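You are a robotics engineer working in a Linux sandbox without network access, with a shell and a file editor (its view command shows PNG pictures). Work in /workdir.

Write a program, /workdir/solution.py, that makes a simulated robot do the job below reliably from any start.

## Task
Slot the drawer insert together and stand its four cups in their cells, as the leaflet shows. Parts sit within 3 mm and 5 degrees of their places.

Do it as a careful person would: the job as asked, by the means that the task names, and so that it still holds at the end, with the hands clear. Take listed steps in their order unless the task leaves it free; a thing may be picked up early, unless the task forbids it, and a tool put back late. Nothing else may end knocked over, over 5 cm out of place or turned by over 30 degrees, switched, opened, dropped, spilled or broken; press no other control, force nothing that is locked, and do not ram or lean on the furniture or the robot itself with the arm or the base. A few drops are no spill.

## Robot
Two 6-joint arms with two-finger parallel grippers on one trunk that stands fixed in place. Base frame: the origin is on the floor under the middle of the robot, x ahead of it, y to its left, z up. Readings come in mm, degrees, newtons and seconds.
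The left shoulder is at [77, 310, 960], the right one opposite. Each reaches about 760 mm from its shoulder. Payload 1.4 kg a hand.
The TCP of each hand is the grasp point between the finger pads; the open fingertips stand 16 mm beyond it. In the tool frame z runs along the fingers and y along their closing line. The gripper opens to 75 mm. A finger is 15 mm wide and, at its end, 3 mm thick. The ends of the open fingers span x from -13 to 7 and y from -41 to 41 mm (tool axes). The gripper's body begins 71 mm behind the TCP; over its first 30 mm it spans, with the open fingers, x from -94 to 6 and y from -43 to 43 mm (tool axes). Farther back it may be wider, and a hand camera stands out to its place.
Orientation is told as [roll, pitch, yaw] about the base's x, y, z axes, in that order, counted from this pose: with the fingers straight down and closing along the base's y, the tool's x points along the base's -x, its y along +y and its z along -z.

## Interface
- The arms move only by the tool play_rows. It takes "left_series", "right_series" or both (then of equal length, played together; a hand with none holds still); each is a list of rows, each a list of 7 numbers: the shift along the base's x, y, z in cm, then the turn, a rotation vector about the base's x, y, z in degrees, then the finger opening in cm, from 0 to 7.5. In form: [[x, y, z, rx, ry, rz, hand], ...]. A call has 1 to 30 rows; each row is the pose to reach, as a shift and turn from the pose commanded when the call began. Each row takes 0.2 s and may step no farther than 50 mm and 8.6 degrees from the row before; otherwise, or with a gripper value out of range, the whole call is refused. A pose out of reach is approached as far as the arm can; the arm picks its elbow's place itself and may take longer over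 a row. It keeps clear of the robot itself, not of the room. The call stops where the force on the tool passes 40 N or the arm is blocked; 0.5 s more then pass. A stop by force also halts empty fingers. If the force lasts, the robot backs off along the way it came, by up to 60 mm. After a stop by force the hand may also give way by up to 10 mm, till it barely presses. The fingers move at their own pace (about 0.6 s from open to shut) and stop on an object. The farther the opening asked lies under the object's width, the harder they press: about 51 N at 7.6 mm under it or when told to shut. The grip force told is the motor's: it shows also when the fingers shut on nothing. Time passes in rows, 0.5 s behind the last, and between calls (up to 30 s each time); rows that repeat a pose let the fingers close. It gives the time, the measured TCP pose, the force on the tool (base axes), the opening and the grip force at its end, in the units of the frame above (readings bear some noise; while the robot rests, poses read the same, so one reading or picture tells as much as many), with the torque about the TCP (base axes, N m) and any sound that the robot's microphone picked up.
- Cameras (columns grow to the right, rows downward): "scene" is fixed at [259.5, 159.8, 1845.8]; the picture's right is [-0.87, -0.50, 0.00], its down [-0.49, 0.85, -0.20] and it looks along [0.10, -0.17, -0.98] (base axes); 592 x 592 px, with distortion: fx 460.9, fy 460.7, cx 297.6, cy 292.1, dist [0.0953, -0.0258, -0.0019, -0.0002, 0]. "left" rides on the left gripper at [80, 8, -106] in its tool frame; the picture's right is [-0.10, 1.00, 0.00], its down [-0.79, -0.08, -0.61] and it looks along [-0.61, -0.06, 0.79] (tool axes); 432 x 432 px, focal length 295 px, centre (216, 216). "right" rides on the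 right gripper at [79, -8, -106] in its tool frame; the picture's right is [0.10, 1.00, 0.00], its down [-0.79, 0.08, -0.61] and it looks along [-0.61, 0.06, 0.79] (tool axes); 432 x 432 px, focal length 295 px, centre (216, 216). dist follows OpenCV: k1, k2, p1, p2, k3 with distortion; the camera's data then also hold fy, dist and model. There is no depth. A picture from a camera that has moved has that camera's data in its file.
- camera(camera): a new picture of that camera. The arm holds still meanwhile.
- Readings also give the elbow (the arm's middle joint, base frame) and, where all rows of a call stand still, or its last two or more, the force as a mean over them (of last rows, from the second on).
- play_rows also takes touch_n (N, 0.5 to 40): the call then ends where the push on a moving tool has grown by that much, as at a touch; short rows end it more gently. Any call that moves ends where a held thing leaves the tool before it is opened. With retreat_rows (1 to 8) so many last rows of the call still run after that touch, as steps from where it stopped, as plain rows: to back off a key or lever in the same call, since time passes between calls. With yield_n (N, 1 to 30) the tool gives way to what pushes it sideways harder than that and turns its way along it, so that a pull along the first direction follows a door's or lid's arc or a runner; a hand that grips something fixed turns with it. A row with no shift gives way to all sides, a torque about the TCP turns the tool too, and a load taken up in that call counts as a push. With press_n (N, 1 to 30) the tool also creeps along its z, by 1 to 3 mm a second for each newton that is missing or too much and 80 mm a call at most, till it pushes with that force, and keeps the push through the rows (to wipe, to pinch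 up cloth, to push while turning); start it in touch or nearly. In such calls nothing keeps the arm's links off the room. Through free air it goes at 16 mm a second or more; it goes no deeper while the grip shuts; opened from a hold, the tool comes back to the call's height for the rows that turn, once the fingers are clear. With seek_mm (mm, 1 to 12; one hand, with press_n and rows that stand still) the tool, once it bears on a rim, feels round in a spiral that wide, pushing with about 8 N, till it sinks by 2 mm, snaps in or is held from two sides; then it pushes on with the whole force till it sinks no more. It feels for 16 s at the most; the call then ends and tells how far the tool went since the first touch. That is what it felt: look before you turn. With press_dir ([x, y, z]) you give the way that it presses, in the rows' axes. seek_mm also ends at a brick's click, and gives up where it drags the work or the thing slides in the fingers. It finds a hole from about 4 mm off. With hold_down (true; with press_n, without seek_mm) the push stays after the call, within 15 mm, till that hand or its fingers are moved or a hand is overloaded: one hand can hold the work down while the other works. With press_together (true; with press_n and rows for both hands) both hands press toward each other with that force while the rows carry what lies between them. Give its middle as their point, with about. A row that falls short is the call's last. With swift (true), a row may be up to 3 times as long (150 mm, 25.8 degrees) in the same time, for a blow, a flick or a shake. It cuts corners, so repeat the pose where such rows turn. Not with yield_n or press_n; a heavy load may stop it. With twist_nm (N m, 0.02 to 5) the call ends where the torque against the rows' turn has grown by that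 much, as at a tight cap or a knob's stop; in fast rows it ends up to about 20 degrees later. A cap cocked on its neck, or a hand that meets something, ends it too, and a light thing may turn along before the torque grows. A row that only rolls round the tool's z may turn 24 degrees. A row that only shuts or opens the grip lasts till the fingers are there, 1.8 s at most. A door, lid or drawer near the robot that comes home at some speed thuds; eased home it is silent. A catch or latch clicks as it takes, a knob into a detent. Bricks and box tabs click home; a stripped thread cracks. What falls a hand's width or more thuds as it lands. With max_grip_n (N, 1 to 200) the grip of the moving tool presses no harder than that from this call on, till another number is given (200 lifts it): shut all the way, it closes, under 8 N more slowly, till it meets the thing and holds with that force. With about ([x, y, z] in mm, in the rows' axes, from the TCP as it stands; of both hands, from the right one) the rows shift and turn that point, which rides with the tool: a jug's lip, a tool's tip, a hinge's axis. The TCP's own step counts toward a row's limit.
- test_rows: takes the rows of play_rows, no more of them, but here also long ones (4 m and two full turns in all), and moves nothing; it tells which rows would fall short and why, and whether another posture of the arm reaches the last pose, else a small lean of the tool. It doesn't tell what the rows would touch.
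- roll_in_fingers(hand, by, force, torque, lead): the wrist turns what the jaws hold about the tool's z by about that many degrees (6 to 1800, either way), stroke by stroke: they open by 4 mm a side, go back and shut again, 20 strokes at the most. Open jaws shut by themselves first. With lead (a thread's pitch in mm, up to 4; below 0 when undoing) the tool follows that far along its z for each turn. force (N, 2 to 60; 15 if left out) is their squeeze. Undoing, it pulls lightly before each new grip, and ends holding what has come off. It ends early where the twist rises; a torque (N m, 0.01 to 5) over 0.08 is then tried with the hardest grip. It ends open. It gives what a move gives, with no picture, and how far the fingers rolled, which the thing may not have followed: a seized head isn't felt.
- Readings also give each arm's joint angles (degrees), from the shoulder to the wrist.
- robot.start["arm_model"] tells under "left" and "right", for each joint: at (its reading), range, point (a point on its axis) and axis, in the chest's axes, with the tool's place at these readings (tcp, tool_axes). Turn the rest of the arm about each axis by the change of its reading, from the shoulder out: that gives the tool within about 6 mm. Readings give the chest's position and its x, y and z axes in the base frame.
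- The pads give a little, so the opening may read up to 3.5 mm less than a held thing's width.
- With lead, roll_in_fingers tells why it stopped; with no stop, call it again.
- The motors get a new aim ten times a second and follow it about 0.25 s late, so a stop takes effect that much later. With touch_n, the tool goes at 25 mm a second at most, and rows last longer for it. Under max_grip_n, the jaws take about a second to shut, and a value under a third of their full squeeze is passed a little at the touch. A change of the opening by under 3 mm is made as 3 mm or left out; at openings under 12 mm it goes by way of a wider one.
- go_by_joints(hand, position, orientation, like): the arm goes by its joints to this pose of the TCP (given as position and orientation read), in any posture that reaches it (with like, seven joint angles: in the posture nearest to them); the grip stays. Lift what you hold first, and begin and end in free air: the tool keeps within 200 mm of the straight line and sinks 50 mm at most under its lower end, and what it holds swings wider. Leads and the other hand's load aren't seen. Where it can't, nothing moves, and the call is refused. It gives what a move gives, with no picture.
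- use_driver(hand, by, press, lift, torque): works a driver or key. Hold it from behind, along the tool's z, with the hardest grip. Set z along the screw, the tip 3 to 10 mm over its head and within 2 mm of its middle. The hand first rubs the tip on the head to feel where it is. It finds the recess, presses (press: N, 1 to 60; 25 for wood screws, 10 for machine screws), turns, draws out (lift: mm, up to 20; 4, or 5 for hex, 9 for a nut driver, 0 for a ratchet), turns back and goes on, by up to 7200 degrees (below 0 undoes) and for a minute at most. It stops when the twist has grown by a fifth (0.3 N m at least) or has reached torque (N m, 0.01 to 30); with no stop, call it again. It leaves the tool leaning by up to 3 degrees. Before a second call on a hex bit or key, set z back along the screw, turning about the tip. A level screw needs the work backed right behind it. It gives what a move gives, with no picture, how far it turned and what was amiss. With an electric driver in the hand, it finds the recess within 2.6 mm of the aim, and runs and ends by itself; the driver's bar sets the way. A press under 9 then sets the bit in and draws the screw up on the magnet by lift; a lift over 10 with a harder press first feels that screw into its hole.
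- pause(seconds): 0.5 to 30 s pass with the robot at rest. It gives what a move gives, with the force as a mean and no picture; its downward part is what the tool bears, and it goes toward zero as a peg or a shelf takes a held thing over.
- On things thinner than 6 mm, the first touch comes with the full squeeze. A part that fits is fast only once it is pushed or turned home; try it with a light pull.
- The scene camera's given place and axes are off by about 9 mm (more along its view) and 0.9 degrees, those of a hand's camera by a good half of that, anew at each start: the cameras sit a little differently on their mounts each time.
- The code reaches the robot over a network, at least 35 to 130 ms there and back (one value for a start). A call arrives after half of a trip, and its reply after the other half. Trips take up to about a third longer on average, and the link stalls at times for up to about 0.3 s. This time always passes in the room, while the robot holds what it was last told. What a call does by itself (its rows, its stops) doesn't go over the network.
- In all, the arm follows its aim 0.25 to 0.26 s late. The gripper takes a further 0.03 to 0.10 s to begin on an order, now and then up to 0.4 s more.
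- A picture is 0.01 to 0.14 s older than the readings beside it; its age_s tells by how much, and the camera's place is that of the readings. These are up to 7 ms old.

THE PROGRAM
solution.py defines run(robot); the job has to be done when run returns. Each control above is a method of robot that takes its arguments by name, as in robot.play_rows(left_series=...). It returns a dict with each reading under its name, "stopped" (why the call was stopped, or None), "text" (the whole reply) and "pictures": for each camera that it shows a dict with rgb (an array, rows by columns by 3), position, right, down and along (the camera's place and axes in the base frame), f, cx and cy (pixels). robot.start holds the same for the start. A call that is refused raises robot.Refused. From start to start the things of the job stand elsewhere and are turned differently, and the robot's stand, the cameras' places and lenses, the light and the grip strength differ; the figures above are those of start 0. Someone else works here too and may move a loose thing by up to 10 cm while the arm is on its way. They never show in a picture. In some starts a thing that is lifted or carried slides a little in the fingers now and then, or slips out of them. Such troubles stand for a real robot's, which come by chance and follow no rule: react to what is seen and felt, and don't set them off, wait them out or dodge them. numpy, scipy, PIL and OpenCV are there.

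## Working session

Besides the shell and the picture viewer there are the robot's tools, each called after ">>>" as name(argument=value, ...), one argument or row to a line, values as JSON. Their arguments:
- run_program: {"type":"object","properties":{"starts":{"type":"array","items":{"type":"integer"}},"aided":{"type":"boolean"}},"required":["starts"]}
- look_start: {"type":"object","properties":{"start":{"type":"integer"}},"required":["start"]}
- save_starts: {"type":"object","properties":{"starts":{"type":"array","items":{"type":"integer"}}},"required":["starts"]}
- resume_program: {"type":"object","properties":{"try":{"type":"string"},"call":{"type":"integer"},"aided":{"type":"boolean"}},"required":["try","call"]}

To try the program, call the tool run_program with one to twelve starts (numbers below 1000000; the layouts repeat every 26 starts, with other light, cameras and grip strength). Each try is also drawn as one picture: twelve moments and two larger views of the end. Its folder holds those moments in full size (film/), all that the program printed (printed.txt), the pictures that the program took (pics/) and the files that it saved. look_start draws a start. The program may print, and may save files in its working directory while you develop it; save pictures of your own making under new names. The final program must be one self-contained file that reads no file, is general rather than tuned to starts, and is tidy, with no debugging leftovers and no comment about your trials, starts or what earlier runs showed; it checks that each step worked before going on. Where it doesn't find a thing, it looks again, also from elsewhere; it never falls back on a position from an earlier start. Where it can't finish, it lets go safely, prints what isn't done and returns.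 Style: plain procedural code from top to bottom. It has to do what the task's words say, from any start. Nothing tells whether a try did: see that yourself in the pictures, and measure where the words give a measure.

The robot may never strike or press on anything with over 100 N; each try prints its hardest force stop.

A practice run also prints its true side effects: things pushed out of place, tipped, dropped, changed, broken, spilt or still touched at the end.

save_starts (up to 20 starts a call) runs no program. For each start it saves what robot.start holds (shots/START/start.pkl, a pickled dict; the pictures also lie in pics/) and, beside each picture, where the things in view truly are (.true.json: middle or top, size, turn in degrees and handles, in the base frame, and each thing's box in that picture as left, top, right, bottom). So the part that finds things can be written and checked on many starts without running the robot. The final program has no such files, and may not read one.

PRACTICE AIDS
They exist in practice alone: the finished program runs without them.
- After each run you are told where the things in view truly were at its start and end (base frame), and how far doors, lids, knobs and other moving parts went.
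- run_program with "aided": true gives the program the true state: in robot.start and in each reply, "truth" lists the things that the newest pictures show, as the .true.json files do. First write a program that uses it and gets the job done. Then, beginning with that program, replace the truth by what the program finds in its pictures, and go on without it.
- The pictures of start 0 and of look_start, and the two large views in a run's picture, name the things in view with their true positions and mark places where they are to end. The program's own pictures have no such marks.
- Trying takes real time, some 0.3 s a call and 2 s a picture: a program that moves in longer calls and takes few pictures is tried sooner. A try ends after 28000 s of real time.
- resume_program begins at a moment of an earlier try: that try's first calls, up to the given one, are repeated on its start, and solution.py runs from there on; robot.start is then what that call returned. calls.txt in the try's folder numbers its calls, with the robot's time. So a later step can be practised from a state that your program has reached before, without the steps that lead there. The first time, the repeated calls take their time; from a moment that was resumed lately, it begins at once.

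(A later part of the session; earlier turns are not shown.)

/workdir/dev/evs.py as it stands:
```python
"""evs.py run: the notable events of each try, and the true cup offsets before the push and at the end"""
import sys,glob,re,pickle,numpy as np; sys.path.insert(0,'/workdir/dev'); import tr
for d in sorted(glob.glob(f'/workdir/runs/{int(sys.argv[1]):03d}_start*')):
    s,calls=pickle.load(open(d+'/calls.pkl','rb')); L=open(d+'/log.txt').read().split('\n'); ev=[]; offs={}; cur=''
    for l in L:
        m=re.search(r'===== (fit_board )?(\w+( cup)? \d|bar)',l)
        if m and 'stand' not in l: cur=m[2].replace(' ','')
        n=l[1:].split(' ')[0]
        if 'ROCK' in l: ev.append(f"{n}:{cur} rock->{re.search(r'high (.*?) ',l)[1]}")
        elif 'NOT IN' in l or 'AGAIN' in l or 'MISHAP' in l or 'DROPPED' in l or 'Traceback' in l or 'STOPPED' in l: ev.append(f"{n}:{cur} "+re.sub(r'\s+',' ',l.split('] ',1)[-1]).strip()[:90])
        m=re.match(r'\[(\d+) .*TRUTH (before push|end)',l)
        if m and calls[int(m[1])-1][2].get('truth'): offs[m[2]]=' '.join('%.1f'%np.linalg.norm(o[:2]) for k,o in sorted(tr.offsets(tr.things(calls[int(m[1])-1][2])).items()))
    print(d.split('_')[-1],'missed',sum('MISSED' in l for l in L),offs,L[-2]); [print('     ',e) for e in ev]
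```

>>> run_program(
  starts=[234,235,244,247,248,249,250,252,253,254,255,259],
  aided=true,
)

```text
start 234: the program ran to its end; ended at 791 s after 543 calls; force stops 0; side effects: none; picture: runs/020_start234/film.png
truly, at the start (base frame, mm): insert frame middle [520.0, 0.0, 768.0], turned -91.0 degrees; short divider middle [525.0, 279.0, 765.0], turned 0.0 degrees; short divider middle [525.0, 211.0, 765.0], turned 0.0 degrees; long divider middle [525.0, 313.0, 765.0], turned 0.0 degrees; long divider middle [525.0, 245.0, 765.0], turned 0.0 degrees; long divider middle [525.0, 177.0, 765.0], turned 0.0 degrees; walnut rest bar middle [525.0, -160.0, 757.0], turned 0.0 degrees; teal insert cup middle [720.0, -299.0, 773.0], turned -161.0 degrees; white insert cup middle [365.0, -224.0, 773.0], turned 28.0 degrees; white insert cup middle [454.0, -305.0, 773.0], turned -87.0 degrees; teal insert cup middle [371.0, -310.0, 773.0], turned -159.0 degrees; brown mailer left front ear middle [397.0, -478.0, 741.0], turned to -0.0 degrees (shut 90.0, open 0.0); brown mailer front wall middle [396.0, -600.0, 741.0], turned to 0.0 degrees (shut 90.0, open 0.0); brown mailer left outer wall middle [490.0, -469.0, 741.0], turned to 0.0 degrees (shut 90.0, open 0.0); brown mailer left wall top middle [490.0, -433.0, 741.0], turned to 0.0 degrees (shut 90.0, open 0.0); brown mailer left inner wall middle [490.0, -398.0, 741.0], turned to 0.0 degrees (shut 90.0, open 0.0)
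truly, at the end (base frame, mm): insert frame middle [497.0, 6.0, 768.0], turned -91.0 degrees; short divider middle [512.0, 6.0, 771.0], turned -91.0 degrees; short divider middle [576.0, 4.0, 771.0], turned -91.0 degrees; long divider middle [499.0, 67.0, 771.0], turned -1.0 degrees; long divider middle [497.0, 6.0, 771.0], turned -1.0 degrees; long divider middle [496.0, -54.0, 771.0], turned -1.0 degrees; walnut rest bar middle [428.0, 8.0, 789.0], turned 88.0 degrees; teal insert cup middle [541.0, -85.0, 779.0], turned 179.0 degrees; white insert cup middle [606.0, -26.0, 779.0], turned -1.0 degrees; white insert cup middle [545.0, 36.0, 779.0], turned -91.0 degrees; teal insert cup middle [608.0, 94.0, 779.0], turned -91.0 degrees; brown mailer left front ear middle [397.0, -478.0, 741.0], turned to -0.0 degrees (shut 90.0, open 0.0); brown mailer front wall middle [396.0, -600.0, 741.0], turned to 0.0 degrees (shut 90.0, open 0.0); brown mailer left wall top middle [490.0, -433.0, 741.0], turned to 0.0 degrees (shut 90.0, open 0.0); brown mailer left outer wall middle [490.0, -469.0, 741.0], turned to 0.0 degrees (shut 90.0, open 0.0); brown mailer left inner wall middle [490.0, -398.0, 741.0], turned to 0.0 degrees (shut 90.0, open 0.0)
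truly, parts that move: brown mailer left front ear turns from 90 (shut) to 0 (open) degrees: -0 at the start, -0 to -0 on the way, -0 at the end; brown mailer front wall turns from 90 (shut) to 0 (open) degrees: 0 at the start, 0 to 0 on the way, 0 at the end; brown mailer left outer wall turns from 90 (shut) to 0 (open) degrees: 0 at the start, 0 to 0 on the way, 0 at the end; brown mailer left wall top turns from 90 (shut) to 0 (open) degrees: 0 at the start, 0 to 0 on the way, 0 at the end; brown mailer left inner wall turns from 90 (shut) to 0 (open) degrees: 0 at the start, 0 to 0 on the way, 0 at the end; brown mailer left back ear turns from 90 (shut) to 0 (open) degrees: 0 at the start, 0 to 0 on the way, 0 at the end; brown mailer left lid wing turns from 90 (shut) to 0 (open) degrees: 0 at the start, 0 to 0 on the way, 0 at the end
All dividers, the bar and the cups are in their places.

start 235: the program ran to its end; ended at 823 s after 527 calls; force stops 0; side effects: none; picture: runs/020_start235/film.png
truly, at the start (base frame, mm): insert frame middle [545.0, 61.0, 768.0], turned -91.0 degrees; short divider middle [525.0, 329.0, 765.0], turned 0.0 degrees; short divider middle [525.0, 261.0, 765.0], turned 0.0 degrees; long divider middle [525.0, 363.0, 765.0], turned 0.0 degrees; long divider middle [525.0, 295.0, 765.0], turned 0.0 degrees; long divider middle [525.0, 227.0, 765.0], turned 0.0 degrees; walnut rest bar middle [525.0, -110.0, 757.0], turned 0.0 degrees; teal insert cup middle [376.0, -276.0, 773.0], turned 129.0 degrees; white insert cup middle [424.0, -176.0, 773.0], turned -85.0 degrees; white insert cup middle [582.0, -165.0, 773.0], turned -134.0 degrees; teal insert cup middle [537.0, -255.0, 773.0], turned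 2.0 degrees; brown mailer left inner wall middle [490.0, -348.0, 741.0], turned to 0.0 degrees (shut 90.0, open 0.0); brown mailer left front ear middle [397.0, -428.0, 741.0], turned to -0.0 degrees (shut 90.0, open 0.0); brown mailer left wall top middle [490.0, -383.0, 741.0], turned to 0.0 degrees (shut 90.0, open 0.0); brown mailer left outer wall middle [490.0, -419.0, 741.0], turned to 0.0 degrees (shut 90.0, open 0.0)
truly, at the end (base frame, mm): insert frame middle [524.0, 58.0, 768.0], turned -90.0 degrees; short divider middle [539.0, 58.0, 771.0], turned -91.0 degrees; short divider middle [602.0, 57.0, 771.0], turned -90.0 degrees; long divider middle [525.0, 118.0, 771.0], turned 0.0 degrees; long divider middle [524.0, 58.0, 771.0], turned 0.0 degrees; long divider middle [523.0, -2.0, 771.0], turned 0.0 degrees; walnut rest bar middle [455.0, 58.0, 789.0], turned 89.0 degrees; teal insert cup middle [634.0, 147.0, 779.0], turned 180.0 degrees; white insert cup middle [633.0, 27.0, 779.0], turned 0.0 degrees; white insert cup middle [570.0, 88.0, 779.0], turned 180.0 degrees; teal insert cup middle [570.0, -33.0, 779.0], turned -1.0 degrees; brown mailer left front ear middle [397.0, -428.0, 741.0], turned to -0.0 degrees (shut 90.0, open 0.0); brown mailer front wall middle [396.0, -550.0, 741.0], turned to 0.0 degrees (shut 90.0, open 0.0); brown mailer left outer wall middle [490.0, -419.0, 741.0], turned to 0.0 degrees (shut 90.0, open 0.0); brown mailer left wall top middle [490.0, -383.0, 741.0], turned to 0.0 degrees (shut 90.0, open 0.0); brown mailer middle [490.0, -550.0, 741.0], turned -90.0 degrees
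truly, parts that move: brown mailer left inner wall turns from 90 (shut) to 0 (open) degrees: 0 at the start, 0 to 0 on the way, 0 at the end; brown mailer left front ear turns from 90 (shut) to 0 (open) degrees: -0 at the start, -0 to -0 on the way, -0 at the end; brown mailer left wall top turns from 90 (shut) to 0 (open) degrees: 0 at the start, 0 to 0 on the way, 0 at the end; brown mailer left outer wall turns from 90 (shut) to 0 (open) degrees: 0 at the start, 0 to 0 on the way, 0 at the end; brown mailer left back ear turns from 90 (shut) to 0 (open) degrees: 0 at the start, 0 to 0 on the way, 0 at the end; brown mailer front wall turns from 90 (shut) to 0 (open) degrees: 0 at the start, 0 to 0 on the way, 0 at the end; brown mailer left lid wing turns from 90 (shut) to 0 (open) degrees: 0 at the start, 0 to 0 on the way, 0 at the end
All dividers, the bar and the cups are in their places.

start 244: the program ran to its end; ended at 859 s after 565 calls; force stops 0; side effects: none; picture: runs/020_start244/film.png
truly, at the start (base frame, mm): insert frame middle [526.0, 17.0, 768.0], turned -94.0 degrees; short divider middle [525.0, 279.0, 765.0], turned 0.0 degrees; short divider middle [525.0, 211.0, 765.0], turned 0.0 degrees; long divider middle [525.0, 313.0, 765.0], turned 0.0 degrees; long divider middle [525.0, 245.0, 765.0], turned 0.0 degrees; long divider middle [525.0, 177.0, 765.0], turned 0.0 degrees; walnut rest bar middle [525.0, -160.0, 757.0], turned 0.0 degrees; teal insert cup middle [453.0, -218.0, 773.0], turned -94.0 degrees; white insert cup middle [408.0, -305.0, 773.0], turned -80.0 degrees; white insert cup middle [579.0, -231.0, 773.0], turned -148.0 degrees; teal insert cup middle [753.0, -285.0, 773.0], turned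 -2.0 degrees; brown mailer left front ear middle [397.0, -478.0, 741.0], turned to -0.0 degrees (shut 90.0, open 0.0); brown mailer front wall middle [396.0, -600.0, 741.0], turned to 0.0 degrees (shut 90.0, open 0.0); brown mailer left outer wall middle [490.0, -469.0, 741.0], turned to 0.0 degrees (shut 90.0, open 0.0); brown mailer left wall top middle [490.0, -433.0, 741.0], turned to 0.0 degrees (shut 90.0, open 0.0); brown mailer left inner wall middle [490.0, -398.0, 741.0], turned to 0.0 degrees (shut 90.0, open 0.0)
truly, at the end (base frame, mm): insert frame middle [502.0, 5.0, 768.0], turned -91.0 degrees; short divider middle [517.0, 5.0, 771.0], turned -91.0 degrees; short divider middle [580.0, 4.0, 771.0], turned -91.0 degrees; long divider middle [504.0, 66.0, 771.0], turned -1.0 degrees; long divider middle [502.0, 5.0, 771.0], turned -1.0 degrees; long divider middle [501.0, -55.0, 771.0], turned -1.0 degrees; walnut rest bar middle [432.0, 7.0, 789.0], turned 89.0 degrees; teal insert cup middle [613.0, 93.0, 779.0], turned -92.0 degrees; white insert cup middle [610.0, -28.0, 779.0], turned -91.0 degrees; white insert cup middle [549.0, 33.0, 779.0], turned 179.0 degrees; teal insert cup middle [546.0, -86.0, 779.0], turned -1.0 degrees; brown mailer left front ear middle [397.0, -478.0, 741.0], turned to -0.0 degrees (shut 90.0, open 0.0); brown mailer front wall middle [396.0, -600.0, 741.0], turned to 0.0 degrees (shut 90.0, open 0.0); brown mailer left outer wall middle [490.0, -469.0, 741.0], turned to 0.0 degrees (shut 90.0, open 0.0); brown mailer left wall top middle [490.0, -433.0, 741.0], turned to 0.0 degrees (shut 90.0, open 0.0); brown mailer left inner wall middle [490.0, -398.0, 741.0], turned to 0.0 degrees (shut 90.0, open 0.0)
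truly, parts that move: brown mailer left front ear turns from 90 (shut) to 0 (open) degrees: -0 at the start, -0 to -0 on the way, -0 at the end; brown mailer front wall turns from 90 (shut) to 0 (open) degrees: 0 at the start, 0 to 0 on the way, 0 at the end; brown mailer left outer wall turns from 90 (shut) to 0 (open) degrees: 0 at the start, 0 to 0 on the way, 0 at the end; brown mailer left wall top turns from 90 (shut) to 0 (open) degrees: 0 at the start, 0 to 0 on the way, 0 at the end; brown mailer left inner wall turns from 90 (shut) to 0 (open) degrees: 0 at the start, 0 to 0 on the way, 0 at the end; brown mailer left back ear turns from 90 (shut) to 0 (open) degrees: 0 at the start, 0 to 0 on the way, 0 at the end; brown mailer left lid wing turns from 90 (shut) to 0 (open) degrees: 0 at the start, 0 to 0 on the way, 0 at the end
All dividers, the bar and the cups are in their places.

start 247: the program ran to its end; ended at 874 s after 583 calls; force stops 0; side effects: none; picture: runs/020_start247/film.png
truly, at the start (base frame, mm): insert frame middle [564.0, 3.0, 768.0], turned -89.0 degrees; short divider middle [525.0, 279.0, 765.0], turned 0.0 degrees; short divider middle [525.0, 211.0, 765.0], turned 0.0 degrees; long divider middle [525.0, 313.0, 765.0], turned 0.0 degrees; long divider middle [525.0, 245.0, 765.0], turned 0.0 degrees; long divider middle [525.0, 177.0, 765.0], turned 0.0 degrees; walnut rest bar middle [525.0, -160.0, 757.0], turned 0.0 degrees; teal insert cup middle [625.0, -246.0, 773.0], turned 96.0 degrees; white insert cup middle [505.0, -262.0, 773.0], turned 91.0 degrees; white insert cup middle [722.0, -318.0, 773.0], turned 51.0 degrees; teal insert cup middle [358.0, -278.0, 773.0], turned -93.0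 degrees; brown mailer left front ear middle [397.0, -478.0, 741.0], turned to -0.0 degrees (shut 90.0, open 0.0); brown mailer front wall middle [396.0, -600.0, 741.0], turned to 0.0 degrees (shut 90.0, open 0.0); brown mailer left outer wall middle [490.0, -469.0, 741.0], turned to 0.0 degrees (shut 90.0, open 0.0); brown mailer left wall top middle [490.0, -433.0, 741.0], turned to 0.0 degrees (shut 90.0, open 0.0); brown mailer left inner wall middle [490.0, -398.0, 741.0], turned to 0.0 degrees (shut 90.0, open 0.0)
truly, at the end (base frame, mm): insert frame middle [543.0, 4.0, 768.0], turned -92.0 degrees; short divider middle [558.0, 3.0, 771.0], turned -92.0 degrees; short divider middle [621.0, 1.0, 771.0], turned -92.0 degrees; long divider middle [545.0, 64.0, 771.0], turned -2.0 degrees; long divider middle [543.0, 4.0, 771.0], turned -2.0 degrees; long divider middle [540.0, -57.0, 771.0], turned -2.0 degrees; walnut rest bar middle [473.0, 7.0, 789.0], turned 88.0 degrees; teal insert cup middle [586.0, -88.0, 779.0], turned 88.0 degrees; white insert cup middle [651.0, -31.0, 779.0], turned 88.0 degrees; white insert cup middle [591.0, 32.0, 779.0], turned 88.0 degrees; teal insert cup middle [655.0, 90.0, 779.0], turned -2.0 degrees; brown mailer left front ear middle [397.0, -478.0, 741.0], turned to -0.0 degrees (shut 90.0, open 0.0); brown mailer front wall middle [396.0, -600.0, 741.0], turned to 0.0 degrees (shut 90.0, open 0.0); brown mailer left wall top middle [490.0, -433.0, 741.0], turned to 0.0 degrees (shut 90.0, open 0.0); brown mailer left outer wall middle [490.0, -469.0, 741.0], turned to 0.0 degrees (shut 90.0, open 0.0); brown mailer left inner wall middle [490.0, -398.0, 741.0], turned to 0.0 degrees (shut 90.0, open 0.0)
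truly, parts that move: brown mailer left front ear turns from 90 (shut) to 0 (open) degrees: -0 at the start, -0 to -0 on the way, -0 at the end; brown mailer front wall turns from 90 (shut) to 0 (open) degrees: 0 at the start, 0 to 0 on the way, 0 at the end; brown mailer left outer wall turns from 90 (shut) to 0 (open) degrees: 0 at the start, 0 to 0 on the way, 0 at the end; brown mailer left wall top turns from 90 (shut) to 0 (open) degrees: 0 at the start, 0 to 0 on the way, 0 at the end; brown mailer left inner wall turns from 90 (shut) to 0 (open) degrees: 0 at the start, 0 to 0 on the way, 0 at the end; brown mailer left back ear turns from 90 (shut) to 0 (open) degrees: 0 at the start, 0 to 0 on the way, 0 at the end; brown mailer left lid wing turns from 90 (shut) to 0 (open) degrees: 0 at the start, 0 to 0 on the way, 0 at the end
All dividers, the bar and the cups are in their places.

start 248: the program ran to its end; ended at 846 s after 571 calls; force stops 0; side effects: none; picture: runs/020_start248/film.png
truly, at the start (base frame, mm): insert frame middle [542.0, 14.0, 768.0], turned -88.0 degrees; short divider middle [525.0, 279.0, 765.0], turned 0.0 degrees; short divider middle [525.0, 211.0, 765.0], turned 0.0 degrees; long divider middle [525.0, 313.0, 765.0], turned 0.0 degrees; long divider middle [525.0, 245.0, 765.0], turned 0.0 degrees; long divider middle [525.0, 177.0, 765.0], turned 0.0 degrees; walnut rest bar middle [525.0, -160.0, 757.0], turned 0.0 degrees; teal insert cup middle [622.0, -235.0, 773.0], turned 170.0 degrees; white insert cup middle [367.0, -270.0, 773.0], turned 43.0 degrees; white insert cup middle [766.0, -219.0, 773.0], turned 159.0 degrees; teal insert cup middle [532.0, -265.0, 773.0], turned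 -32.0 degrees; brown mailer left inner wall middle [490.0, -398.0, 741.0], turned to 0.0 degrees (shut 90.0, open 0.0); brown mailer left wall top middle [490.0, -433.0, 741.0], turned to 0.0 degrees (shut 90.0, open 0.0); brown mailer left front ear middle [397.0, -478.0, 741.0], turned to -0.0 degrees (shut 90.0, open 0.0); brown mailer left outer wall middle [490.0, -469.0, 741.0], turned to 0.0 degrees (shut 90.0, open 0.0); brown mailer left back ear middle [583.0, -478.0, 741.0], turned to 0.0 degrees (shut 90.0, open 0.0)
truly, at the end (base frame, mm): insert frame middle [519.0, 6.0, 768.0], turned -91.0 degrees; short divider middle [533.0, 6.0, 771.0], turned -91.0 degrees; short divider middle [596.0, 5.0, 771.0], turned -91.0 degrees; long divider middle [519.0, 67.0, 771.0], turned -1.0 degrees; long divider middle [518.0, 6.0, 771.0], turned -1.0 degrees; long divider middle [518.0, -54.0, 771.0], turned -1.0 degrees; walnut rest bar middle [449.0, 7.0, 789.0], turned 89.0 degrees; teal insert cup middle [562.0, -84.0, 779.0], turned 179.0 degrees; white insert cup middle [627.0, -25.0, 779.0], turned -1.0 degrees; white insert cup middle [565.0, 36.0, 779.0], turned 180.0 degrees; teal insert cup middle [628.0, 96.0, 779.0], turned -1.0 degrees; brown mailer left front ear middle [397.0, -478.0, 741.0], turned to -0.0 degrees (shut 90.0, open 0.0); brown mailer front wall middle [396.0, -600.0, 741.0], turned to 0.0 degrees (shut 90.0, open 0.0); brown mailer left wall top middle [490.0, -433.0, 741.0], turned to 0.0 degrees (shut 90.0, open 0.0); brown mailer left outer wall middle [490.0, -469.0, 741.0], turned to 0.0 degrees (shut 90.0, open 0.0); brown mailer left inner wall middle [490.0, -398.0, 741.0], turned to 0.0 degrees (shut 90.0, open 0.0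)
truly, parts that move: brown mailer left inner wall turns from 90 (shut) to 0 (open) degrees: 0 at the start, 0 to 0 on the way, 0 at the end; brown mailer left wall top turns from 90 (shut) to 0 (open) degrees: 0 at the start, 0 to 0 on the way, 0 at the end; brown mailer left front ear turns from 90 (shut) to 0 (open) degrees: -0 at the start, -0 to -0 on the way, -0 at the end; brown mailer left outer wall turns from 90 (shut) to 0 (open) degrees: 0 at the start, 0 to 0 on the way, 0 at the end; brown mailer left back ear turns from 90 (shut) to 0 (open) degrees: 0 at the start, 0 to 0 on the way, 0 at the end; brown mailer front wall turns from 90 (shut) to 0 (open) degrees: 0 at the start, 0 to 0 on the way, 0 at the end; brown mailer left lid wing turns from 90 (shut) to 0 (open) degrees: 0 at the start, 0 to 0 on the way, 0 at the end
All dividers, the bar and the cups are in their places.

start 249: the program ran to its end; ended at 861 s after 577 calls; force stops 0; side effects: none; picture: runs/020_start249/film.png
truly, at the start (base frame, mm): insert frame middle [490.0, 2.0, 768.0], turned -89.0 degrees; short divider middle [525.0, 279.0, 765.0], turned 0.0 degrees; short divider middle [525.0, 211.0, 765.0], turned 0.0 degrees; long divider middle [525.0, 313.0, 765.0], turned 0.0 degrees; long divider middle [525.0, 245.0, 765.0], turned 0.0 degrees; long divider middle [525.0, 177.0, 765.0], turned 0.0 degrees; walnut rest bar middle [525.0, -160.0, 757.0], turned 0.0 degrees; teal insert cup middle [699.0, -321.0, 773.0], turned 91.0 degrees; white insert cup middle [709.0, -219.0, 773.0], turned -13.0 degrees; white insert cup middle [524.0, -225.0, 773.0], turned 97.0 degrees; teal insert cup middle [599.0, -319.0, 773.0], turned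 172.0 degrees; brown mailer left front ear middle [397.0, -478.0, 741.0], turned to -0.0 degrees (shut 90.0, open 0.0); brown mailer front wall middle [396.0, -600.0, 741.0], turned to 0.0 degrees (shut 90.0, open 0.0); brown mailer left outer wall middle [490.0, -469.0, 741.0], turned to 0.0 degrees (shut 90.0, open 0.0); brown mailer left wall top middle [490.0, -433.0, 741.0], turned to 0.0 degrees (shut 90.0, open 0.0); brown mailer left inner wall middle [490.0, -398.0, 741.0], turned to 0.0 degrees (shut 90.0, open 0.0)
truly, at the end (base frame, mm): insert frame middle [468.0, 7.0, 768.0], turned -90.0 degrees; short divider middle [484.0, 7.0, 771.0], turned -90.0 degrees; short divider middle [547.0, 7.0, 771.0], turned -90.0 degrees; long divider middle [469.0, 67.0, 771.0], turned 0.0 degrees; long divider middle [468.0, 7.0, 771.0], turned 0.0 degrees; long divider middle [468.0, -54.0, 771.0], turned 0.0 degrees; walnut rest bar middle [399.0, 7.0, 789.0], turned 90.0 degrees; teal insert cup middle [515.0, -84.0, 779.0], turned 90.0 degrees; white insert cup middle [515.0, 36.0, 779.0], turned -1.0 degrees; white insert cup middle [577.0, -24.0, 779.0], turned 90.0 degrees; teal insert cup middle [577.0, 97.0, 779.0], turned 180.0 degrees; brown mailer left front ear middle [397.0, -478.0, 741.0], turned to -0.0 degrees (shut 90.0, open 0.0); brown mailer front wall middle [396.0, -600.0, 741.0], turned to 0.0 degrees (shut 90.0, open 0.0); brown mailer left wall top middle [490.0, -433.0, 741.0], turned to 0.0 degrees (shut 90.0, open 0.0); brown mailer left outer wall middle [490.0, -469.0, 741.0], turned to 0.0 degrees (shut 90.0, open 0.0); brown mailer left inner wall middle [490.0, -398.0, 741.0], turned to 0.0 degrees (shut 90.0, open 0.0)
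truly, parts that move: brown mailer left front ear turns from 90 (shut) to 0 (open) degrees: -0 at the start, -0 to -0 on the way, -0 at the end; brown mailer front wall turns from 90 (shut) to 0 (open) degrees: 0 at the start, 0 to 0 on the way, 0 at the end; brown mailer left outer wall turns from 90 (shut) to 0 (open) degrees: 0 at the start, 0 to 0 on the way, 0 at the end; brown mailer left wall top turns from 90 (shut) to 0 (open) degrees: 0 at the start, 0 to 0 on the way, 0 at the end; brown mailer left inner wall turns from 90 (shut) to 0 (open) degrees: 0 at the start, 0 to 0 on the way, 0 at the end; brown mailer left back ear turns from 90 (shut) to 0 (open) degrees: 0 at the start, 0 to 0 on the way, 0 at the end; brown mailer left lid wing turns from 90 (shut) to 0 (open) degrees: 0 at the start, 0 to 0 on the way, 0 at the end
All dividers, the bar and the cups are in their places.

start 250: the program ran to its end; ended at 899 s after 611 calls; force stops 0; side effects: none; picture: runs/020_start250/film.png
truly, at the start (base frame, mm): insert frame middle [509.0, -4.0, 768.0], turned -90.0 degrees; short divider middle [525.0, 279.0, 765.0], turned 0.0 degrees; short divider middle [525.0, 211.0, 765.0], turned 0.0 degrees; long divider middle [525.0, 313.0, 765.0], turned 0.0 degrees; long divider middle [525.0, 245.0, 765.0], turned 0.0 degrees; long divider middle [525.0, 177.0, 765.0], turned 0.0 degrees; walnut rest bar middle [525.0, -160.0, 757.0], turned 0.0 degrees; teal insert cup middle [556.0, -244.0, 773.0], turned -170.0 degrees; white insert cup middle [401.0, -217.0, 773.0], turned -109.0 degrees; white insert cup middle [473.0, -299.0, 773.0], turned -80.0 degrees; teal insert cup middle [384.0, -320.0, 773.0], turned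 -159.0 degrees; brown mailer left front ear middle [397.0, -478.0, 741.0], turned to -0.0 degrees (shut 90.0, open 0.0); brown mailer front wall middle [396.0, -600.0, 741.0], turned to 0.0 degrees (shut 90.0, open 0.0); brown mailer left outer wall middle [490.0, -469.0, 741.0], turned to 0.0 degrees (shut 90.0, open 0.0); brown mailer left wall top middle [490.0, -433.0, 741.0], turned to 0.0 degrees (shut 90.0, open 0.0); brown mailer left inner wall middle [490.0, -398.0, 741.0], turned to 0.0 degrees (shut 90.0, open 0.0)
truly, at the end (base frame, mm): insert frame middle [488.0, 6.0, 768.0], turned -91.0 degrees; short divider middle [503.0, 6.0, 771.0], turned -91.0 degrees; short divider middle [566.0, 5.0, 771.0], turned -91.0 degrees; long divider middle [489.0, 67.0, 771.0], turned -1.0 degrees; long divider middle [488.0, 7.0, 771.0], turned -1.0 degrees; long divider middle [486.0, -54.0, 771.0], turned -1.0 degrees; walnut rest bar middle [417.0, 8.0, 789.0], turned 89.0 degrees; teal insert cup middle [532.0, -84.0, 779.0], turned 178.0 degrees; white insert cup middle [596.0, -26.0, 779.0], turned -92.0 degrees; white insert cup middle [533.0, 36.0, 779.0], turned -91.0 degrees; teal insert cup middle [598.0, 94.0, 779.0], turned 179.0 degrees; brown mailer left front ear middle [397.0, -478.0, 741.0], turned to -0.0 degrees (shut 90.0, open 0.0); brown mailer front wall middle [396.0, -600.0, 741.0], turned to 0.0 degrees (shut 90.0, open 0.0); brown mailer left outer wall middle [490.0, -469.0, 741.0], turned to 0.0 degrees (shut 90.0, open 0.0); brown mailer left wall top middle [490.0, -433.0, 741.0], turned to 0.0 degrees (shut 90.0, open 0.0); brown mailer left inner wall middle [490.0, -398.0, 741.0], turned to 0.0 degrees (shut 90.0, open 0.0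)
truly, parts that move: brown mailer left front ear turns from 90 (shut) to 0 (open) degrees: -0 at the start, -0 to -0 on the way, -0 at the end; brown mailer front wall turns from 90 (shut) to 0 (open) degrees: 0 at the start, 0 to 0 on the way, 0 at the end; brown mailer left outer wall turns from 90 (shut) to 0 (open) degrees: 0 at the start, 0 to 0 on the way, 0 at the end; brown mailer left wall top turns from 90 (shut) to 0 (open) degrees: 0 at the start, 0 to 0 on the way, 0 at the end; brown mailer left inner wall turns from 90 (shut) to 0 (open) degrees: 0 at the start, 0 to 0 on the way, 0 at the end; brown mailer left back ear turns from 90 (shut) to 0 (open) degrees: 0 at the start, 0 to 0 on the way, 0 at the end; brown mailer left lid wing turns from 90 (shut) to 0 (open) degrees: 0 at the start, 0 to 0 on the way, 0 at the end
All dividers, the bar and the cups are in their places.

start 252: the program ran to its end; ended at 903 s after 586 calls; force stops 0; side effects: none; picture: runs/020_start252/film.png
truly, at the start (base frame, mm): insert frame middle [532.0, -44.0, 768.0], turned -96.0 degrees; short divider middle [525.0, 229.0, 765.0], turned 0.0 degrees; short divider middle [525.0, 161.0, 765.0], turned 0.0 degrees; long divider middle [525.0, 263.0, 765.0], turned 0.0 degrees; long divider middle [525.0, 195.0, 765.0], turned 0.0 degrees; long divider middle [525.0, 127.0, 765.0], turned 0.0 degrees; walnut rest bar middle [525.0, -210.0, 757.0], turned 0.0 degrees; teal insert cup middle [612.0, -389.0, 773.0], turned -93.0 degrees; white insert cup middle [399.0, -266.0, 773.0], turned 133.0 degrees; white insert cup middle [542.0, -284.0, 773.0], turned -88.0 degrees; teal insert cup middle [711.0, -236.0, 773.0], turned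 171.0 degrees; brown mailer left front ear middle [397.0, -528.0, 741.0], turned to -0.0 degrees (shut 90.0, open 0.0); brown mailer front wall middle [396.0, -650.0, 741.0], turned to 0.0 degrees (shut 90.0, open 0.0); brown mailer left wall top middle [490.0, -483.0, 741.0], turned to 0.0 degrees (shut 90.0, open 0.0); brown mailer left outer wall middle [490.0, -519.0, 741.0], turned to 0.0 degrees (shut 90.0, open 0.0); brown mailer left inner wall middle [490.0, -448.0, 741.0], turned to 0.0 degrees (shut 90.0, open 0.0)
truly, at the end (base frame, mm): insert frame middle [506.0, -43.0, 768.0], turned -91.0 degrees; short divider middle [521.0, -44.0, 771.0], turned -91.0 degrees; short divider middle [584.0, -45.0, 771.0], turned -91.0 degrees; long divider middle [507.0, 17.0, 771.0], turned -1.0 degrees; long divider middle [506.0, -43.0, 771.0], turned -1.0 degrees; long divider middle [504.0, -104.0, 771.0], turned -1.0 degrees; walnut rest bar middle [436.0, -42.0, 789.0], turned 88.0 degrees; teal insert cup middle [617.0, 46.0, 779.0], turned -91.0 degrees; white insert cup middle [613.0, -76.0, 779.0], turned 88.0 degrees; white insert cup middle [552.0, -14.0, 779.0], turned -91.0 degrees; teal insert cup middle [550.0, -134.0, 779.0], turned 179.0 degrees; brown mailer left front ear middle [397.0, -528.0, 741.0], turned to -0.0 degrees (shut 90.0, open 0.0); brown mailer left inner wall middle [490.0, -448.0, 741.0], turned to 0.0 degrees (shut 90.0, open 0.0); brown mailer left wall top middle [490.0, -483.0, 741.0], turned to 0.0 degrees (shut 90.0, open 0.0); brown mailer left outer wall middle [490.0, -519.0, 741.0], turned to 0.0 degrees (shut 90.0, open 0.0); brown mailer front wall middle [396.0, -650.0, 741.0], turned to 0.0 degrees (shut 90.0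, open 0.0)
truly, parts that move: brown mailer left front ear turns from 90 (shut) to 0 (open) degrees: -0 at the start, -0 to -0 on the way, -0 at the end; brown mailer front wall turns from 90 (shut) to 0 (open) degrees: 0 at the start, 0 to 0 on the way, 0 at the end; brown mailer left wall top turns from 90 (shut) to 0 (open) degrees: 0 at the start, 0 to 0 on the way, 0 at the end; brown mailer left outer wall turns from 90 (shut) to 0 (open) degrees: 0 at the start, 0 to 0 on the way, 0 at the end; brown mailer left inner wall turns from 90 (shut) to 0 (open) degrees: 0 at the start, 0 to 0 on the way, 0 at the end; brown mailer left back ear turns from 90 (shut) to 0 (open) degrees: 0 at the start, 0 to 0 on the way, 0 at the end; brown mailer left lid wing turns from 90 (shut) to 0 (open) degrees: 0 at the start, 0 to 0 on the way, 0 at the end
All dividers, the bar and the cups are in their places.

start 253: the program ran to its end; ended at 885 s after 585 calls; force stops 0; side effects: none; picture: runs/020_start253/film.png
truly, at the start (base frame, mm): insert frame middle [554.0, 60.0, 768.0], turned -90.0 degrees; short divider middle [525.0, 329.0, 765.0], turned 0.0 degrees; short divider middle [525.0, 261.0, 765.0], turned 0.0 degrees; long divider middle [525.0, 363.0, 765.0], turned 0.0 degrees; long divider middle [525.0, 295.0, 765.0], turned 0.0 degrees; long divider middle [525.0, 227.0, 765.0], turned 0.0 degrees; walnut rest bar middle [525.0, -110.0, 757.0], turned 0.0 degrees; teal insert cup middle [608.0, -193.0, 773.0], turned -122.0 degrees; white insert cup middle [428.0, -237.0, 773.0], turned 33.0 degrees; white insert cup middle [595.0, -279.0, 773.0], turned -5.0 degrees; teal insert cup middle [727.0, -153.0, 773.0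], turned -39.0 degrees; brown mailer left front ear middle [397.0, -428.0, 741.0], turned to -0.0 degrees (shut 90.0, open 0.0); brown mailer front wall middle [396.0, -550.0, 741.0], turned to 0.0 degrees (shut 90.0, open 0.0); brown mailer left outer wall middle [490.0, -419.0, 741.0], turned to 0.0 degrees (shut 90.0, open 0.0); brown mailer left wall top middle [490.0, -383.0, 741.0], turned to 0.0 degrees (shut 90.0, open 0.0); brown mailer left inner wall middle [490.0, -348.0, 741.0], turned to 0.0 degrees (shut 90.0, open 0.0)
truly, at the end (base frame, mm): insert frame middle [531.0, 54.0, 768.0], turned -91.0 degrees; short divider middle [545.0, 54.0, 771.0], turned -91.0 degrees; short divider middle [608.0, 52.0, 771.0], turned -91.0 degrees; long divider middle [532.0, 114.0, 771.0], turned -1.0 degrees; long divider middle [530.0, 54.0, 771.0], turned -1.0 degrees; long divider middle [529.0, -7.0, 771.0], turned -1.0 degrees; walnut rest bar middle [460.0, 56.0, 789.0], turned 89.0 degrees; teal insert cup middle [642.0, 142.0, 779.0], turned -1.0 degrees; white insert cup middle [640.0, 21.0, 779.0], turned -2.0 degrees; white insert cup middle [578.0, 84.0, 779.0], turned -2.0 degrees; teal insert cup middle [575.0, -38.0, 779.0], turned -91.0 degrees; brown mailer left front ear middle [397.0, -428.0, 741.0], turned to -0.0 degrees (shut 90.0, open 0.0); brown mailer front wall middle [396.0, -550.0, 741.0], turned to 0.0 degrees (shut 90.0, open 0.0); brown mailer left outer wall middle [490.0, -419.0, 741.0], turned to 0.0 degrees (shut 90.0, open 0.0); brown mailer left wall top middle [490.0, -383.0, 741.0], turned to 0.0 degrees (shut 90.0, open 0.0); brown mailer left inner wall middle [490.0, -348.0, 741.0], turned to 0.0 degrees (shut 90.0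, open 0.0)
truly, parts that move: brown mailer left front ear turns from 90 (shut) to 0 (open) degrees: -0 at the start, -0 to -0 on the way, -0 at the end; brown mailer front wall turns from 90 (shut) to 0 (open) degrees: 0 at the start, 0 to 0 on the way, 0 at the end; brown mailer left outer wall turns from 90 (shut) to 0 (open) degrees: 0 at the start, 0 to 0 on the way, 0 at the end; brown mailer left wall top turns from 90 (shut) to 0 (open) degrees: 0 at the start, 0 to 0 on the way, 0 at the end; brown mailer left inner wall turns from 90 (shut) to 0 (open) degrees: 0 at the start, 0 to 0 on the way, 0 at the end; brown mailer left back ear turns from 90 (shut) to 0 (open) degrees: 0 at the start, 0 to 0 on the way, 0 at the end; brown mailer left lid wing turns from 90 (shut) to 0 (open) degrees: 0 at the start, 0 to 0 on the way, 0 at the end; brown mailer back wall turns from 90 (shut) to 0 (open) degrees: -0 at the start, -0 to -0 on the way, -0 at the end
All dividers, the bar and the cups are in their places.

start 254: the program ran to its end; ended at 967 s after 620 calls; force stops 0; side effects: none; picture: runs/020_start254/film.png
truly, at the start (base frame, mm): insert frame middle [546.0, 110.0, 768.0], turned -86.0 degrees; short divider middle [525.0, 379.0, 765.0], turned 0.0 degrees; short divider middle [525.0, 311.0, 765.0], turned 0.0 degrees; long divider middle [525.0, 413.0, 765.0], turned 0.0 degrees; long divider middle [525.0, 345.0, 765.0], turned 0.0 degrees; long divider middle [525.0, 277.0, 765.0], turned 0.0 degrees; walnut rest bar middle [525.0, -60.0, 757.0], turned 0.0 degrees; teal insert cup middle [508.0, -128.0, 773.0], turned 22.0 degrees; white insert cup middle [672.0, -233.0, 773.0], turned -23.0 degrees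; white insert cup middle [764.0, -72.0, 773.0], turned -24.0 degrees; teal insert cup middle [379.0, -263.0, 773.0], turned 45.0 degrees; brown mailer front wall middle [396.0, -500.0, 741.0], turned to 0.0 degrees (shut 90.0, open 0.0); brown mailer left front ear middle [397.0, -378.0, 741.0], turned to -0.0 degrees (shut 90.0, open 0.0); brown mailer right front ear middle [397.0, -622.0, 741.0], turned to -0.0 degrees (shut 90.0, open 0.0); brown mailer middle [490.0, -500.0, 741.0], turned -90.0 degrees; brown mailer left outer wall middle [490.0, -369.0, 741.0], turned to 0.0 degrees (shut 90.0, open 0.0)
truly, at the end (base frame, mm): insert frame middle [523.0, 106.0, 768.0], turned -91.0 degrees; short divider middle [537.0, 106.0, 771.0], turned -91.0 degrees; short divider middle [600.0, 105.0, 771.0], turned -91.0 degrees; long divider middle [523.0, 167.0, 771.0], turned -1.0 degrees; long divider middle [522.0, 106.0, 771.0], turned -1.0 degrees; long divider middle [521.0, 46.0, 771.0], turned -1.0 degrees; walnut rest bar middle [452.0, 108.0, 789.0], turned 89.0 degrees; teal insert cup middle [566.0, 15.0, 779.0], turned -1.0 degrees; white insert cup middle [631.0, 73.0, 779.0], turned -2.0 degrees; white insert cup middle [569.0, 134.0, 779.0], turned -91.0 degrees; teal insert cup middle [635.0, 194.0, 779.0], turned 89.0 degrees; brown mailer front wall middle [396.0, -500.0, 741.0], turned to 0.0 degrees (shut 90.0, open 0.0); brown mailer left front ear middle [397.0, -378.0, 741.0], turned to -0.0 degrees (shut 90.0, open 0.0); brown mailer right front ear middle [397.0, -622.0, 741.0], turned to -0.0 degrees (shut 90.0, open 0.0); brown mailer middle [490.0, -500.0, 741.0], turned -90.0 degrees; brown mailer left outer wall middle [490.0,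 -369.0, 741.0], turned to 0.0 degrees (shut 90.0, open 0.0)
truly, parts that move: brown mailer front wall turns from 90 (shut) to 0 (open) degrees: 0 at the start, 0 to 0 on the way, 0 at the end; brown mailer left front ear turns from 90 (shut) to 0 (open) degrees: -0 at the start, -0 to -0 on the way, -0 at the end; brown mailer right front ear turns from 90 (shut) to 0 (open) degrees: -0 at the start, -0 to -0 on the way, -0 at the end; brown mailer left outer wall turns from 90 (shut) to 0 (open) degrees: 0 at the start, 0 to 0 on the way, 0 at the end; brown mailer left inner wall turns from 90 (shut) to 0 (open) degrees: 0 at the start, 0 to 0 on the way, 0 at the end; brown mailer left wall top turns from 90 (shut) to 0 (open) degrees: 0 at the start, 0 to 0 on the way, 0 at the end; brown mailer left back ear turns from 90 (shut) to 0 (open) degrees: 0 at the start, 0 to 0 on the way, 0 at the end; brown mailer left lid wing turns from 90 (shut) to 0 (open) degrees: 0 at the start, 0 to 0 on the way, 0 at the end
All dividers, the bar and the cups are in their places.

start 255: the program ran to its end; ended at 826 s after 585 calls; force stops 0; side effects: none; picture: runs/020_start255/film.png
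truly, at the start (base frame, mm): insert frame middle [552.0, -92.0, 768.0], turned -93.0 degrees; short divider middle [525.0, 179.0, 765.0], turned 0.0 degrees; short divider middle [525.0, 111.0, 765.0], turned 0.0 degrees; long divider middle [525.0, 213.0, 765.0], turned 0.0 degrees; long divider middle [525.0, 145.0, 765.0], turned 0.0 degrees; long divider middle [525.0, 77.0, 765.0], turned 0.0 degrees; walnut rest bar middle [525.0, -260.0, 757.0], turned 0.0 degrees; teal insert cup middle [406.0, -383.0, 773.0], turned 12.0 degrees; white insert cup middle [675.0, -438.0, 773.0], turned 41.0 degrees; white insert cup middle [488.0, -336.0, 773.0], turned -89.0 degrees; teal insert cup middle [630.0, -318.0, 773.0], turned 59.0 degrees; brown mailer left front ear middle [397.0, -578.0, 741.0], turned to -0.0 degrees (shut 90.0, open 0.0); brown mailer front wall middle [396.0, -700.0, 741.0], turned to 0.0 degrees (shut 90.0, open 0.0); brown mailer left inner wall middle [490.0, -498.0, 741.0], turned to 0.0 degrees (shut 90.0, open 0.0); brown mailer left wall top middle [490.0, -533.0, 741.0], turned to 0.0 degrees (shut 90.0, open 0.0); brown mailer left outer wall middle [490.0, -569.0, 741.0], turned to 0.0 degrees (shut 90.0, open 0.0)
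truly, at the end (base frame, mm): insert frame middle [528.0, -91.0, 768.0], turned -91.0 degrees; short divider middle [543.0, -92.0, 771.0], turned -91.0 degrees; short divider middle [606.0, -93.0, 771.0], turned -91.0 degrees; long divider middle [529.0, -31.0, 771.0], turned -1.0 degrees; long divider middle [528.0, -91.0, 771.0], turned -1.0 degrees; long divider middle [527.0, -152.0, 771.0], turned -1.0 degrees; walnut rest bar middle [458.0, -90.0, 789.0], turned 89.0 degrees; teal insert cup middle [639.0, -3.0, 779.0], turned -1.0 degrees; white insert cup middle [575.0, -62.0, 779.0], turned 89.0 degrees; white insert cup middle [637.0, -123.0, 779.0], turned -91.0 degrees; teal insert cup middle [573.0, -183.0, 779.0], turned 89.0 degrees; brown mailer left front ear middle [397.0, -578.0, 741.0], turned to -0.0 degrees (shut 90.0, open 0.0); brown mailer left inner wall middle [490.0, -498.0, 741.0], turned to 0.0 degrees (shut 90.0, open 0.0); brown mailer left wall top middle [490.0, -533.0, 741.0], turned to 0.0 degrees (shut 90.0, open 0.0); brown mailer left outer wall middle [490.0, -569.0, 741.0], turned to 0.0 degrees (shut 90.0, open 0.0); brown mailer front wall middle [396.0, -700.0, 741.0], turned to 0.0 degrees (shut 90.0, open 0.0)
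truly, parts that move: brown mailer left front ear turns from 90 (shut) to 0 (open) degrees: -0 at the start, -0 to -0 on the way, -0 at the end; brown mailer front wall turns from 90 (shut) to 0 (open) degrees: 0 at the start, 0 to 0 on the way, 0 at the end; brown mailer left inner wall turns from 90 (shut) to 0 (open) degrees: 0 at the start, 0 to 0 on the way, 0 at the end; brown mailer left wall top turns from 90 (shut) to 0 (open) degrees: 0 at the start, 0 to 0 on the way, 0 at the end; brown mailer left outer wall turns from 90 (shut) to 0 (open) degrees: 0 at the start, 0 to 0 on the way, 0 at the end; brown mailer left back ear turns from 90 (shut) to 0 (open) degrees: 0 at the start, 0 to 0 on the way, 0 at the end; brown mailer left lid wing turns from 90 (shut) to 0 (open) degrees: 0 at the start, 0 to 0 on the way, 0 at the end
All dividers, the bar and the cups are in their places.

start 259: the program ran to its end; ended at 982 s after 637 calls; force stops 0; side effects: none; picture: runs/020_start259/film.png
truly, at the start (base frame, mm): insert frame middle [552.0, 7.0, 768.0], turned 94.0 degrees; short divider middle [525.0, 279.0, 765.0], turned 0.0 degrees; short divider middle [525.0, 211.0, 765.0], turned 0.0 degrees; long divider middle [525.0, 313.0, 765.0], turned 0.0 degrees; long divider middle [525.0, 245.0, 765.0], turned 0.0 degrees; long divider middle [525.0, 177.0, 765.0], turned 0.0 degrees; walnut rest bar middle [525.0, -160.0, 757.0], turned 0.0 degrees; teal insert cup middle [497.0, -250.0, 773.0], turned -179.0 degrees; white insert cup middle [396.0, -213.0, 773.0], turned -101.0 degrees; white insert cup middle [691.0, -205.0, 773.0], turned 103.0 degrees; teal insert cup middle [649.0, -336.0, 773.0], turned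 -113.0 degrees; brown mailer left front ear middle [397.0, -478.0, 741.0], turned to -0.0 degrees (shut 90.0, open 0.0); brown mailer front wall middle [396.0, -600.0, 741.0], turned to 0.0 degrees (shut 90.0, open 0.0); brown mailer left outer wall middle [490.0, -469.0, 741.0], turned to 0.0 degrees (shut 90.0, open 0.0); brown mailer left wall top middle [490.0, -433.0, 741.0], turned to 0.0 degrees (shut 90.0, open 0.0); brown mailer left inner wall middle [490.0, -398.0, 741.0], turned to 0.0 degrees (shut 90.0, open 0.0)
truly, at the end (base frame, mm): insert frame middle [531.0, 5.0, 768.0], turned 90.0 degrees; short divider middle [516.0, 5.0, 771.0], turned -90.0 degrees; short divider middle [453.0, 5.0, 771.0], turned -90.0 degrees; long divider middle [531.0, -55.0, 771.0], turned -180.0 degrees; long divider middle [531.0, 6.0, 771.0], turned -180.0 degrees; long divider middle [530.0, 66.0, 771.0], turned -180.0 degrees; walnut rest bar middle [601.0, 6.0, 789.0], turned 90.0 degrees; teal insert cup middle [484.0, 95.0, 779.0], turned -90.0 degrees; white insert cup middle [485.0, -24.0, 779.0], turned -89.0 degrees; white insert cup middle [422.0, 35.0, 779.0], turned -180.0 degrees; teal insert cup middle [420.0, -87.0, 779.0], turned -90.0 degrees; brown mailer left front ear middle [397.0, -478.0, 741.0], turned to -0.0 degrees (shut 90.0, open 0.0); brown mailer front wall middle [396.0, -600.0, 741.0], turned to 0.0 degrees (shut 90.0, open 0.0); brown mailer left wall top middle [490.0, -433.0, 741.0], turned to 0.0 degrees (shut 90.0, open 0.0); brown mailer left outer wall middle [490.0, -469.0, 741.0], turned to 0.0 degrees (shut 90.0, open 0.0); brown mailer left inner wall middle [490.0, -398.0, 741.0], turned to 0.0 degrees (shut 90.0, open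 0.0)
truly, parts that move: brown mailer left front ear turns from 90 (shut) to 0 (open) degrees: -0 at the start, -0 to -0 on the way, -0 at the end; brown mailer front wall turns from 90 (shut) to 0 (open) degrees: 0 at the start, 0 to 0 on the way, 0 at the end; brown mailer left outer wall turns from 90 (shut) to 0 (open) degrees: 0 at the start, 0 to 0 on the way, 0 at the end; brown mailer left wall top turns from 90 (shut) to 0 (open) degrees: 0 at the start, 0 to 0 on the way, 0 at the end; brown mailer left inner wall turns from 90 (shut) to 0 (open) degrees: 0 at the start, 0 to 0 on the way, 0 at the end; brown mailer left back ear turns from 90 (shut) to 0 (open) degrees: 0 at the start, 0 to 0 on the way, 0 at the end; brown mailer left lid wing turns from 90 (shut) to 0 (open) degrees: 0 at the start, 0 to 0 on the way, 0 at the end
All dividers, the bar and the cups are in their places.
```

```bash
cd /workdir && ls && ls dev src && python3 dev/evs.py 20 2>&1 | tail -80
```

```text
dev
mont.py
pics
runs
shots
solution.py
src
start0
summ.py
dev:
V26.pkl
a1.py
a2.py
a3.py
bands.py
base.py
build.py
creep.py
crop.py
e1.py
e2.py
ed.py
ev.py
ev2.py
evp.py
evs.py
fr.py
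ih.py
jq.py
kin.py
leaf.py
lg.py
lib.py
lint.py
m1.py
m2.py
m3.py
meet.py
mt.py
ops.py
pk.py
post.py
replay.py
shadow.py
sm.py
st.py
t1.py
t2.py
t3.py
t4.py
t5.py
t6.py
tr.py
v1.py
views.py
vis0.py
x1.py
x2.py
x3.py
x4.py
x_lean.py
zl.py
zoom.py

src:
a_geom.py
b_shapes.py
c_state.py
d_vision.py
e_motion.py
f_find.py
g_hand.py
h_job.py
z_dev.py
start234 missed 0 {'before push': '1.4 0.5 0.4 1.3', 'end': '0.9 0.3 0.8 1.2'} cpu 101
start235 missed 0 {'before push': '0.9 0.8 1.1 0.9', 'end': '1.2 0.4 0.6 0.1'} cpu 102
start244 missed 2 {'before push': '1.4 1.9 1.0 1.3', 'end': '1.0 1.4 1.6 1.0'} cpu 110
start247 missed 1 {'before push': '1.0 0.9 0.7 0.7', 'end': '0.8 0.7 0.6 0.6'} cpu 112
      222:long2 rock->-3.9
start248 missed 0 {'before push': '1.2 0.4 0.4 1.6', 'end': '1.7 0.9 0.5 1.9'} cpu 108
      333:whitecup1 rock->-7.2
start249 missed 0 {'before push': '1.0 1.1 0.8 0.2', 'end': '1.1 1.1 1.1 0.1'} cpu 105
start250 missed 1 {'before push': '1.2 0.5 1.7 1.5', 'end': '1.6 0.9 2.0 1.4'} cpu 109
      456:whitecup1 MISHAP the white cup 1 is not where it was
start252 missed 0 {'before push': '1.0 1.0 1.2 1.3', 'end': '0.6 1.9 1.0 1.1'} cpu 112
      499:tealcup2 rock->13.8
      499:tealcup2 NOT IN
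start253 missed 1 {'before push': '0.6 0.6 0.7 0.6', 'end': '0.6 0.8 1.0 0.3'} cpu 106
start254 missed 4 {'before push': '0.9 0.7 2.0 1.2', 'end': '1.9 1.1 1.7 1.3'} cpu 124
      16:shift_frame4 MISHAP the frame has moved
      422:tealcup1 AGAIN seat teal cup 1 [-2.48 0.8 0.02] [-0.03 0.15 -0.08] True
      425:tealcup1 AGAIN seat teal cup 1 [-2.58 0.88 -0.02] [0. 0.22 0.1 ] True
      425:tealcup1 AGAIN teal cup 1
start255 missed 1 {'before push': '1.4 0.5 0.5 0.3', 'end': '0.5 0.5 0.1 0.2'} cpu 109
      73:short1 rock->-8.1
      455:tealcup2 MISHAP the teal cup 2 is not where it was
start259 missed 3 {'before push': '1.3 0.9 0.6 0.9', 'end': '2.1 0.8 1.1 1.1'} cpu 121
      184:long1 rock->-0.7
      193:long1 rock->-2.6
```

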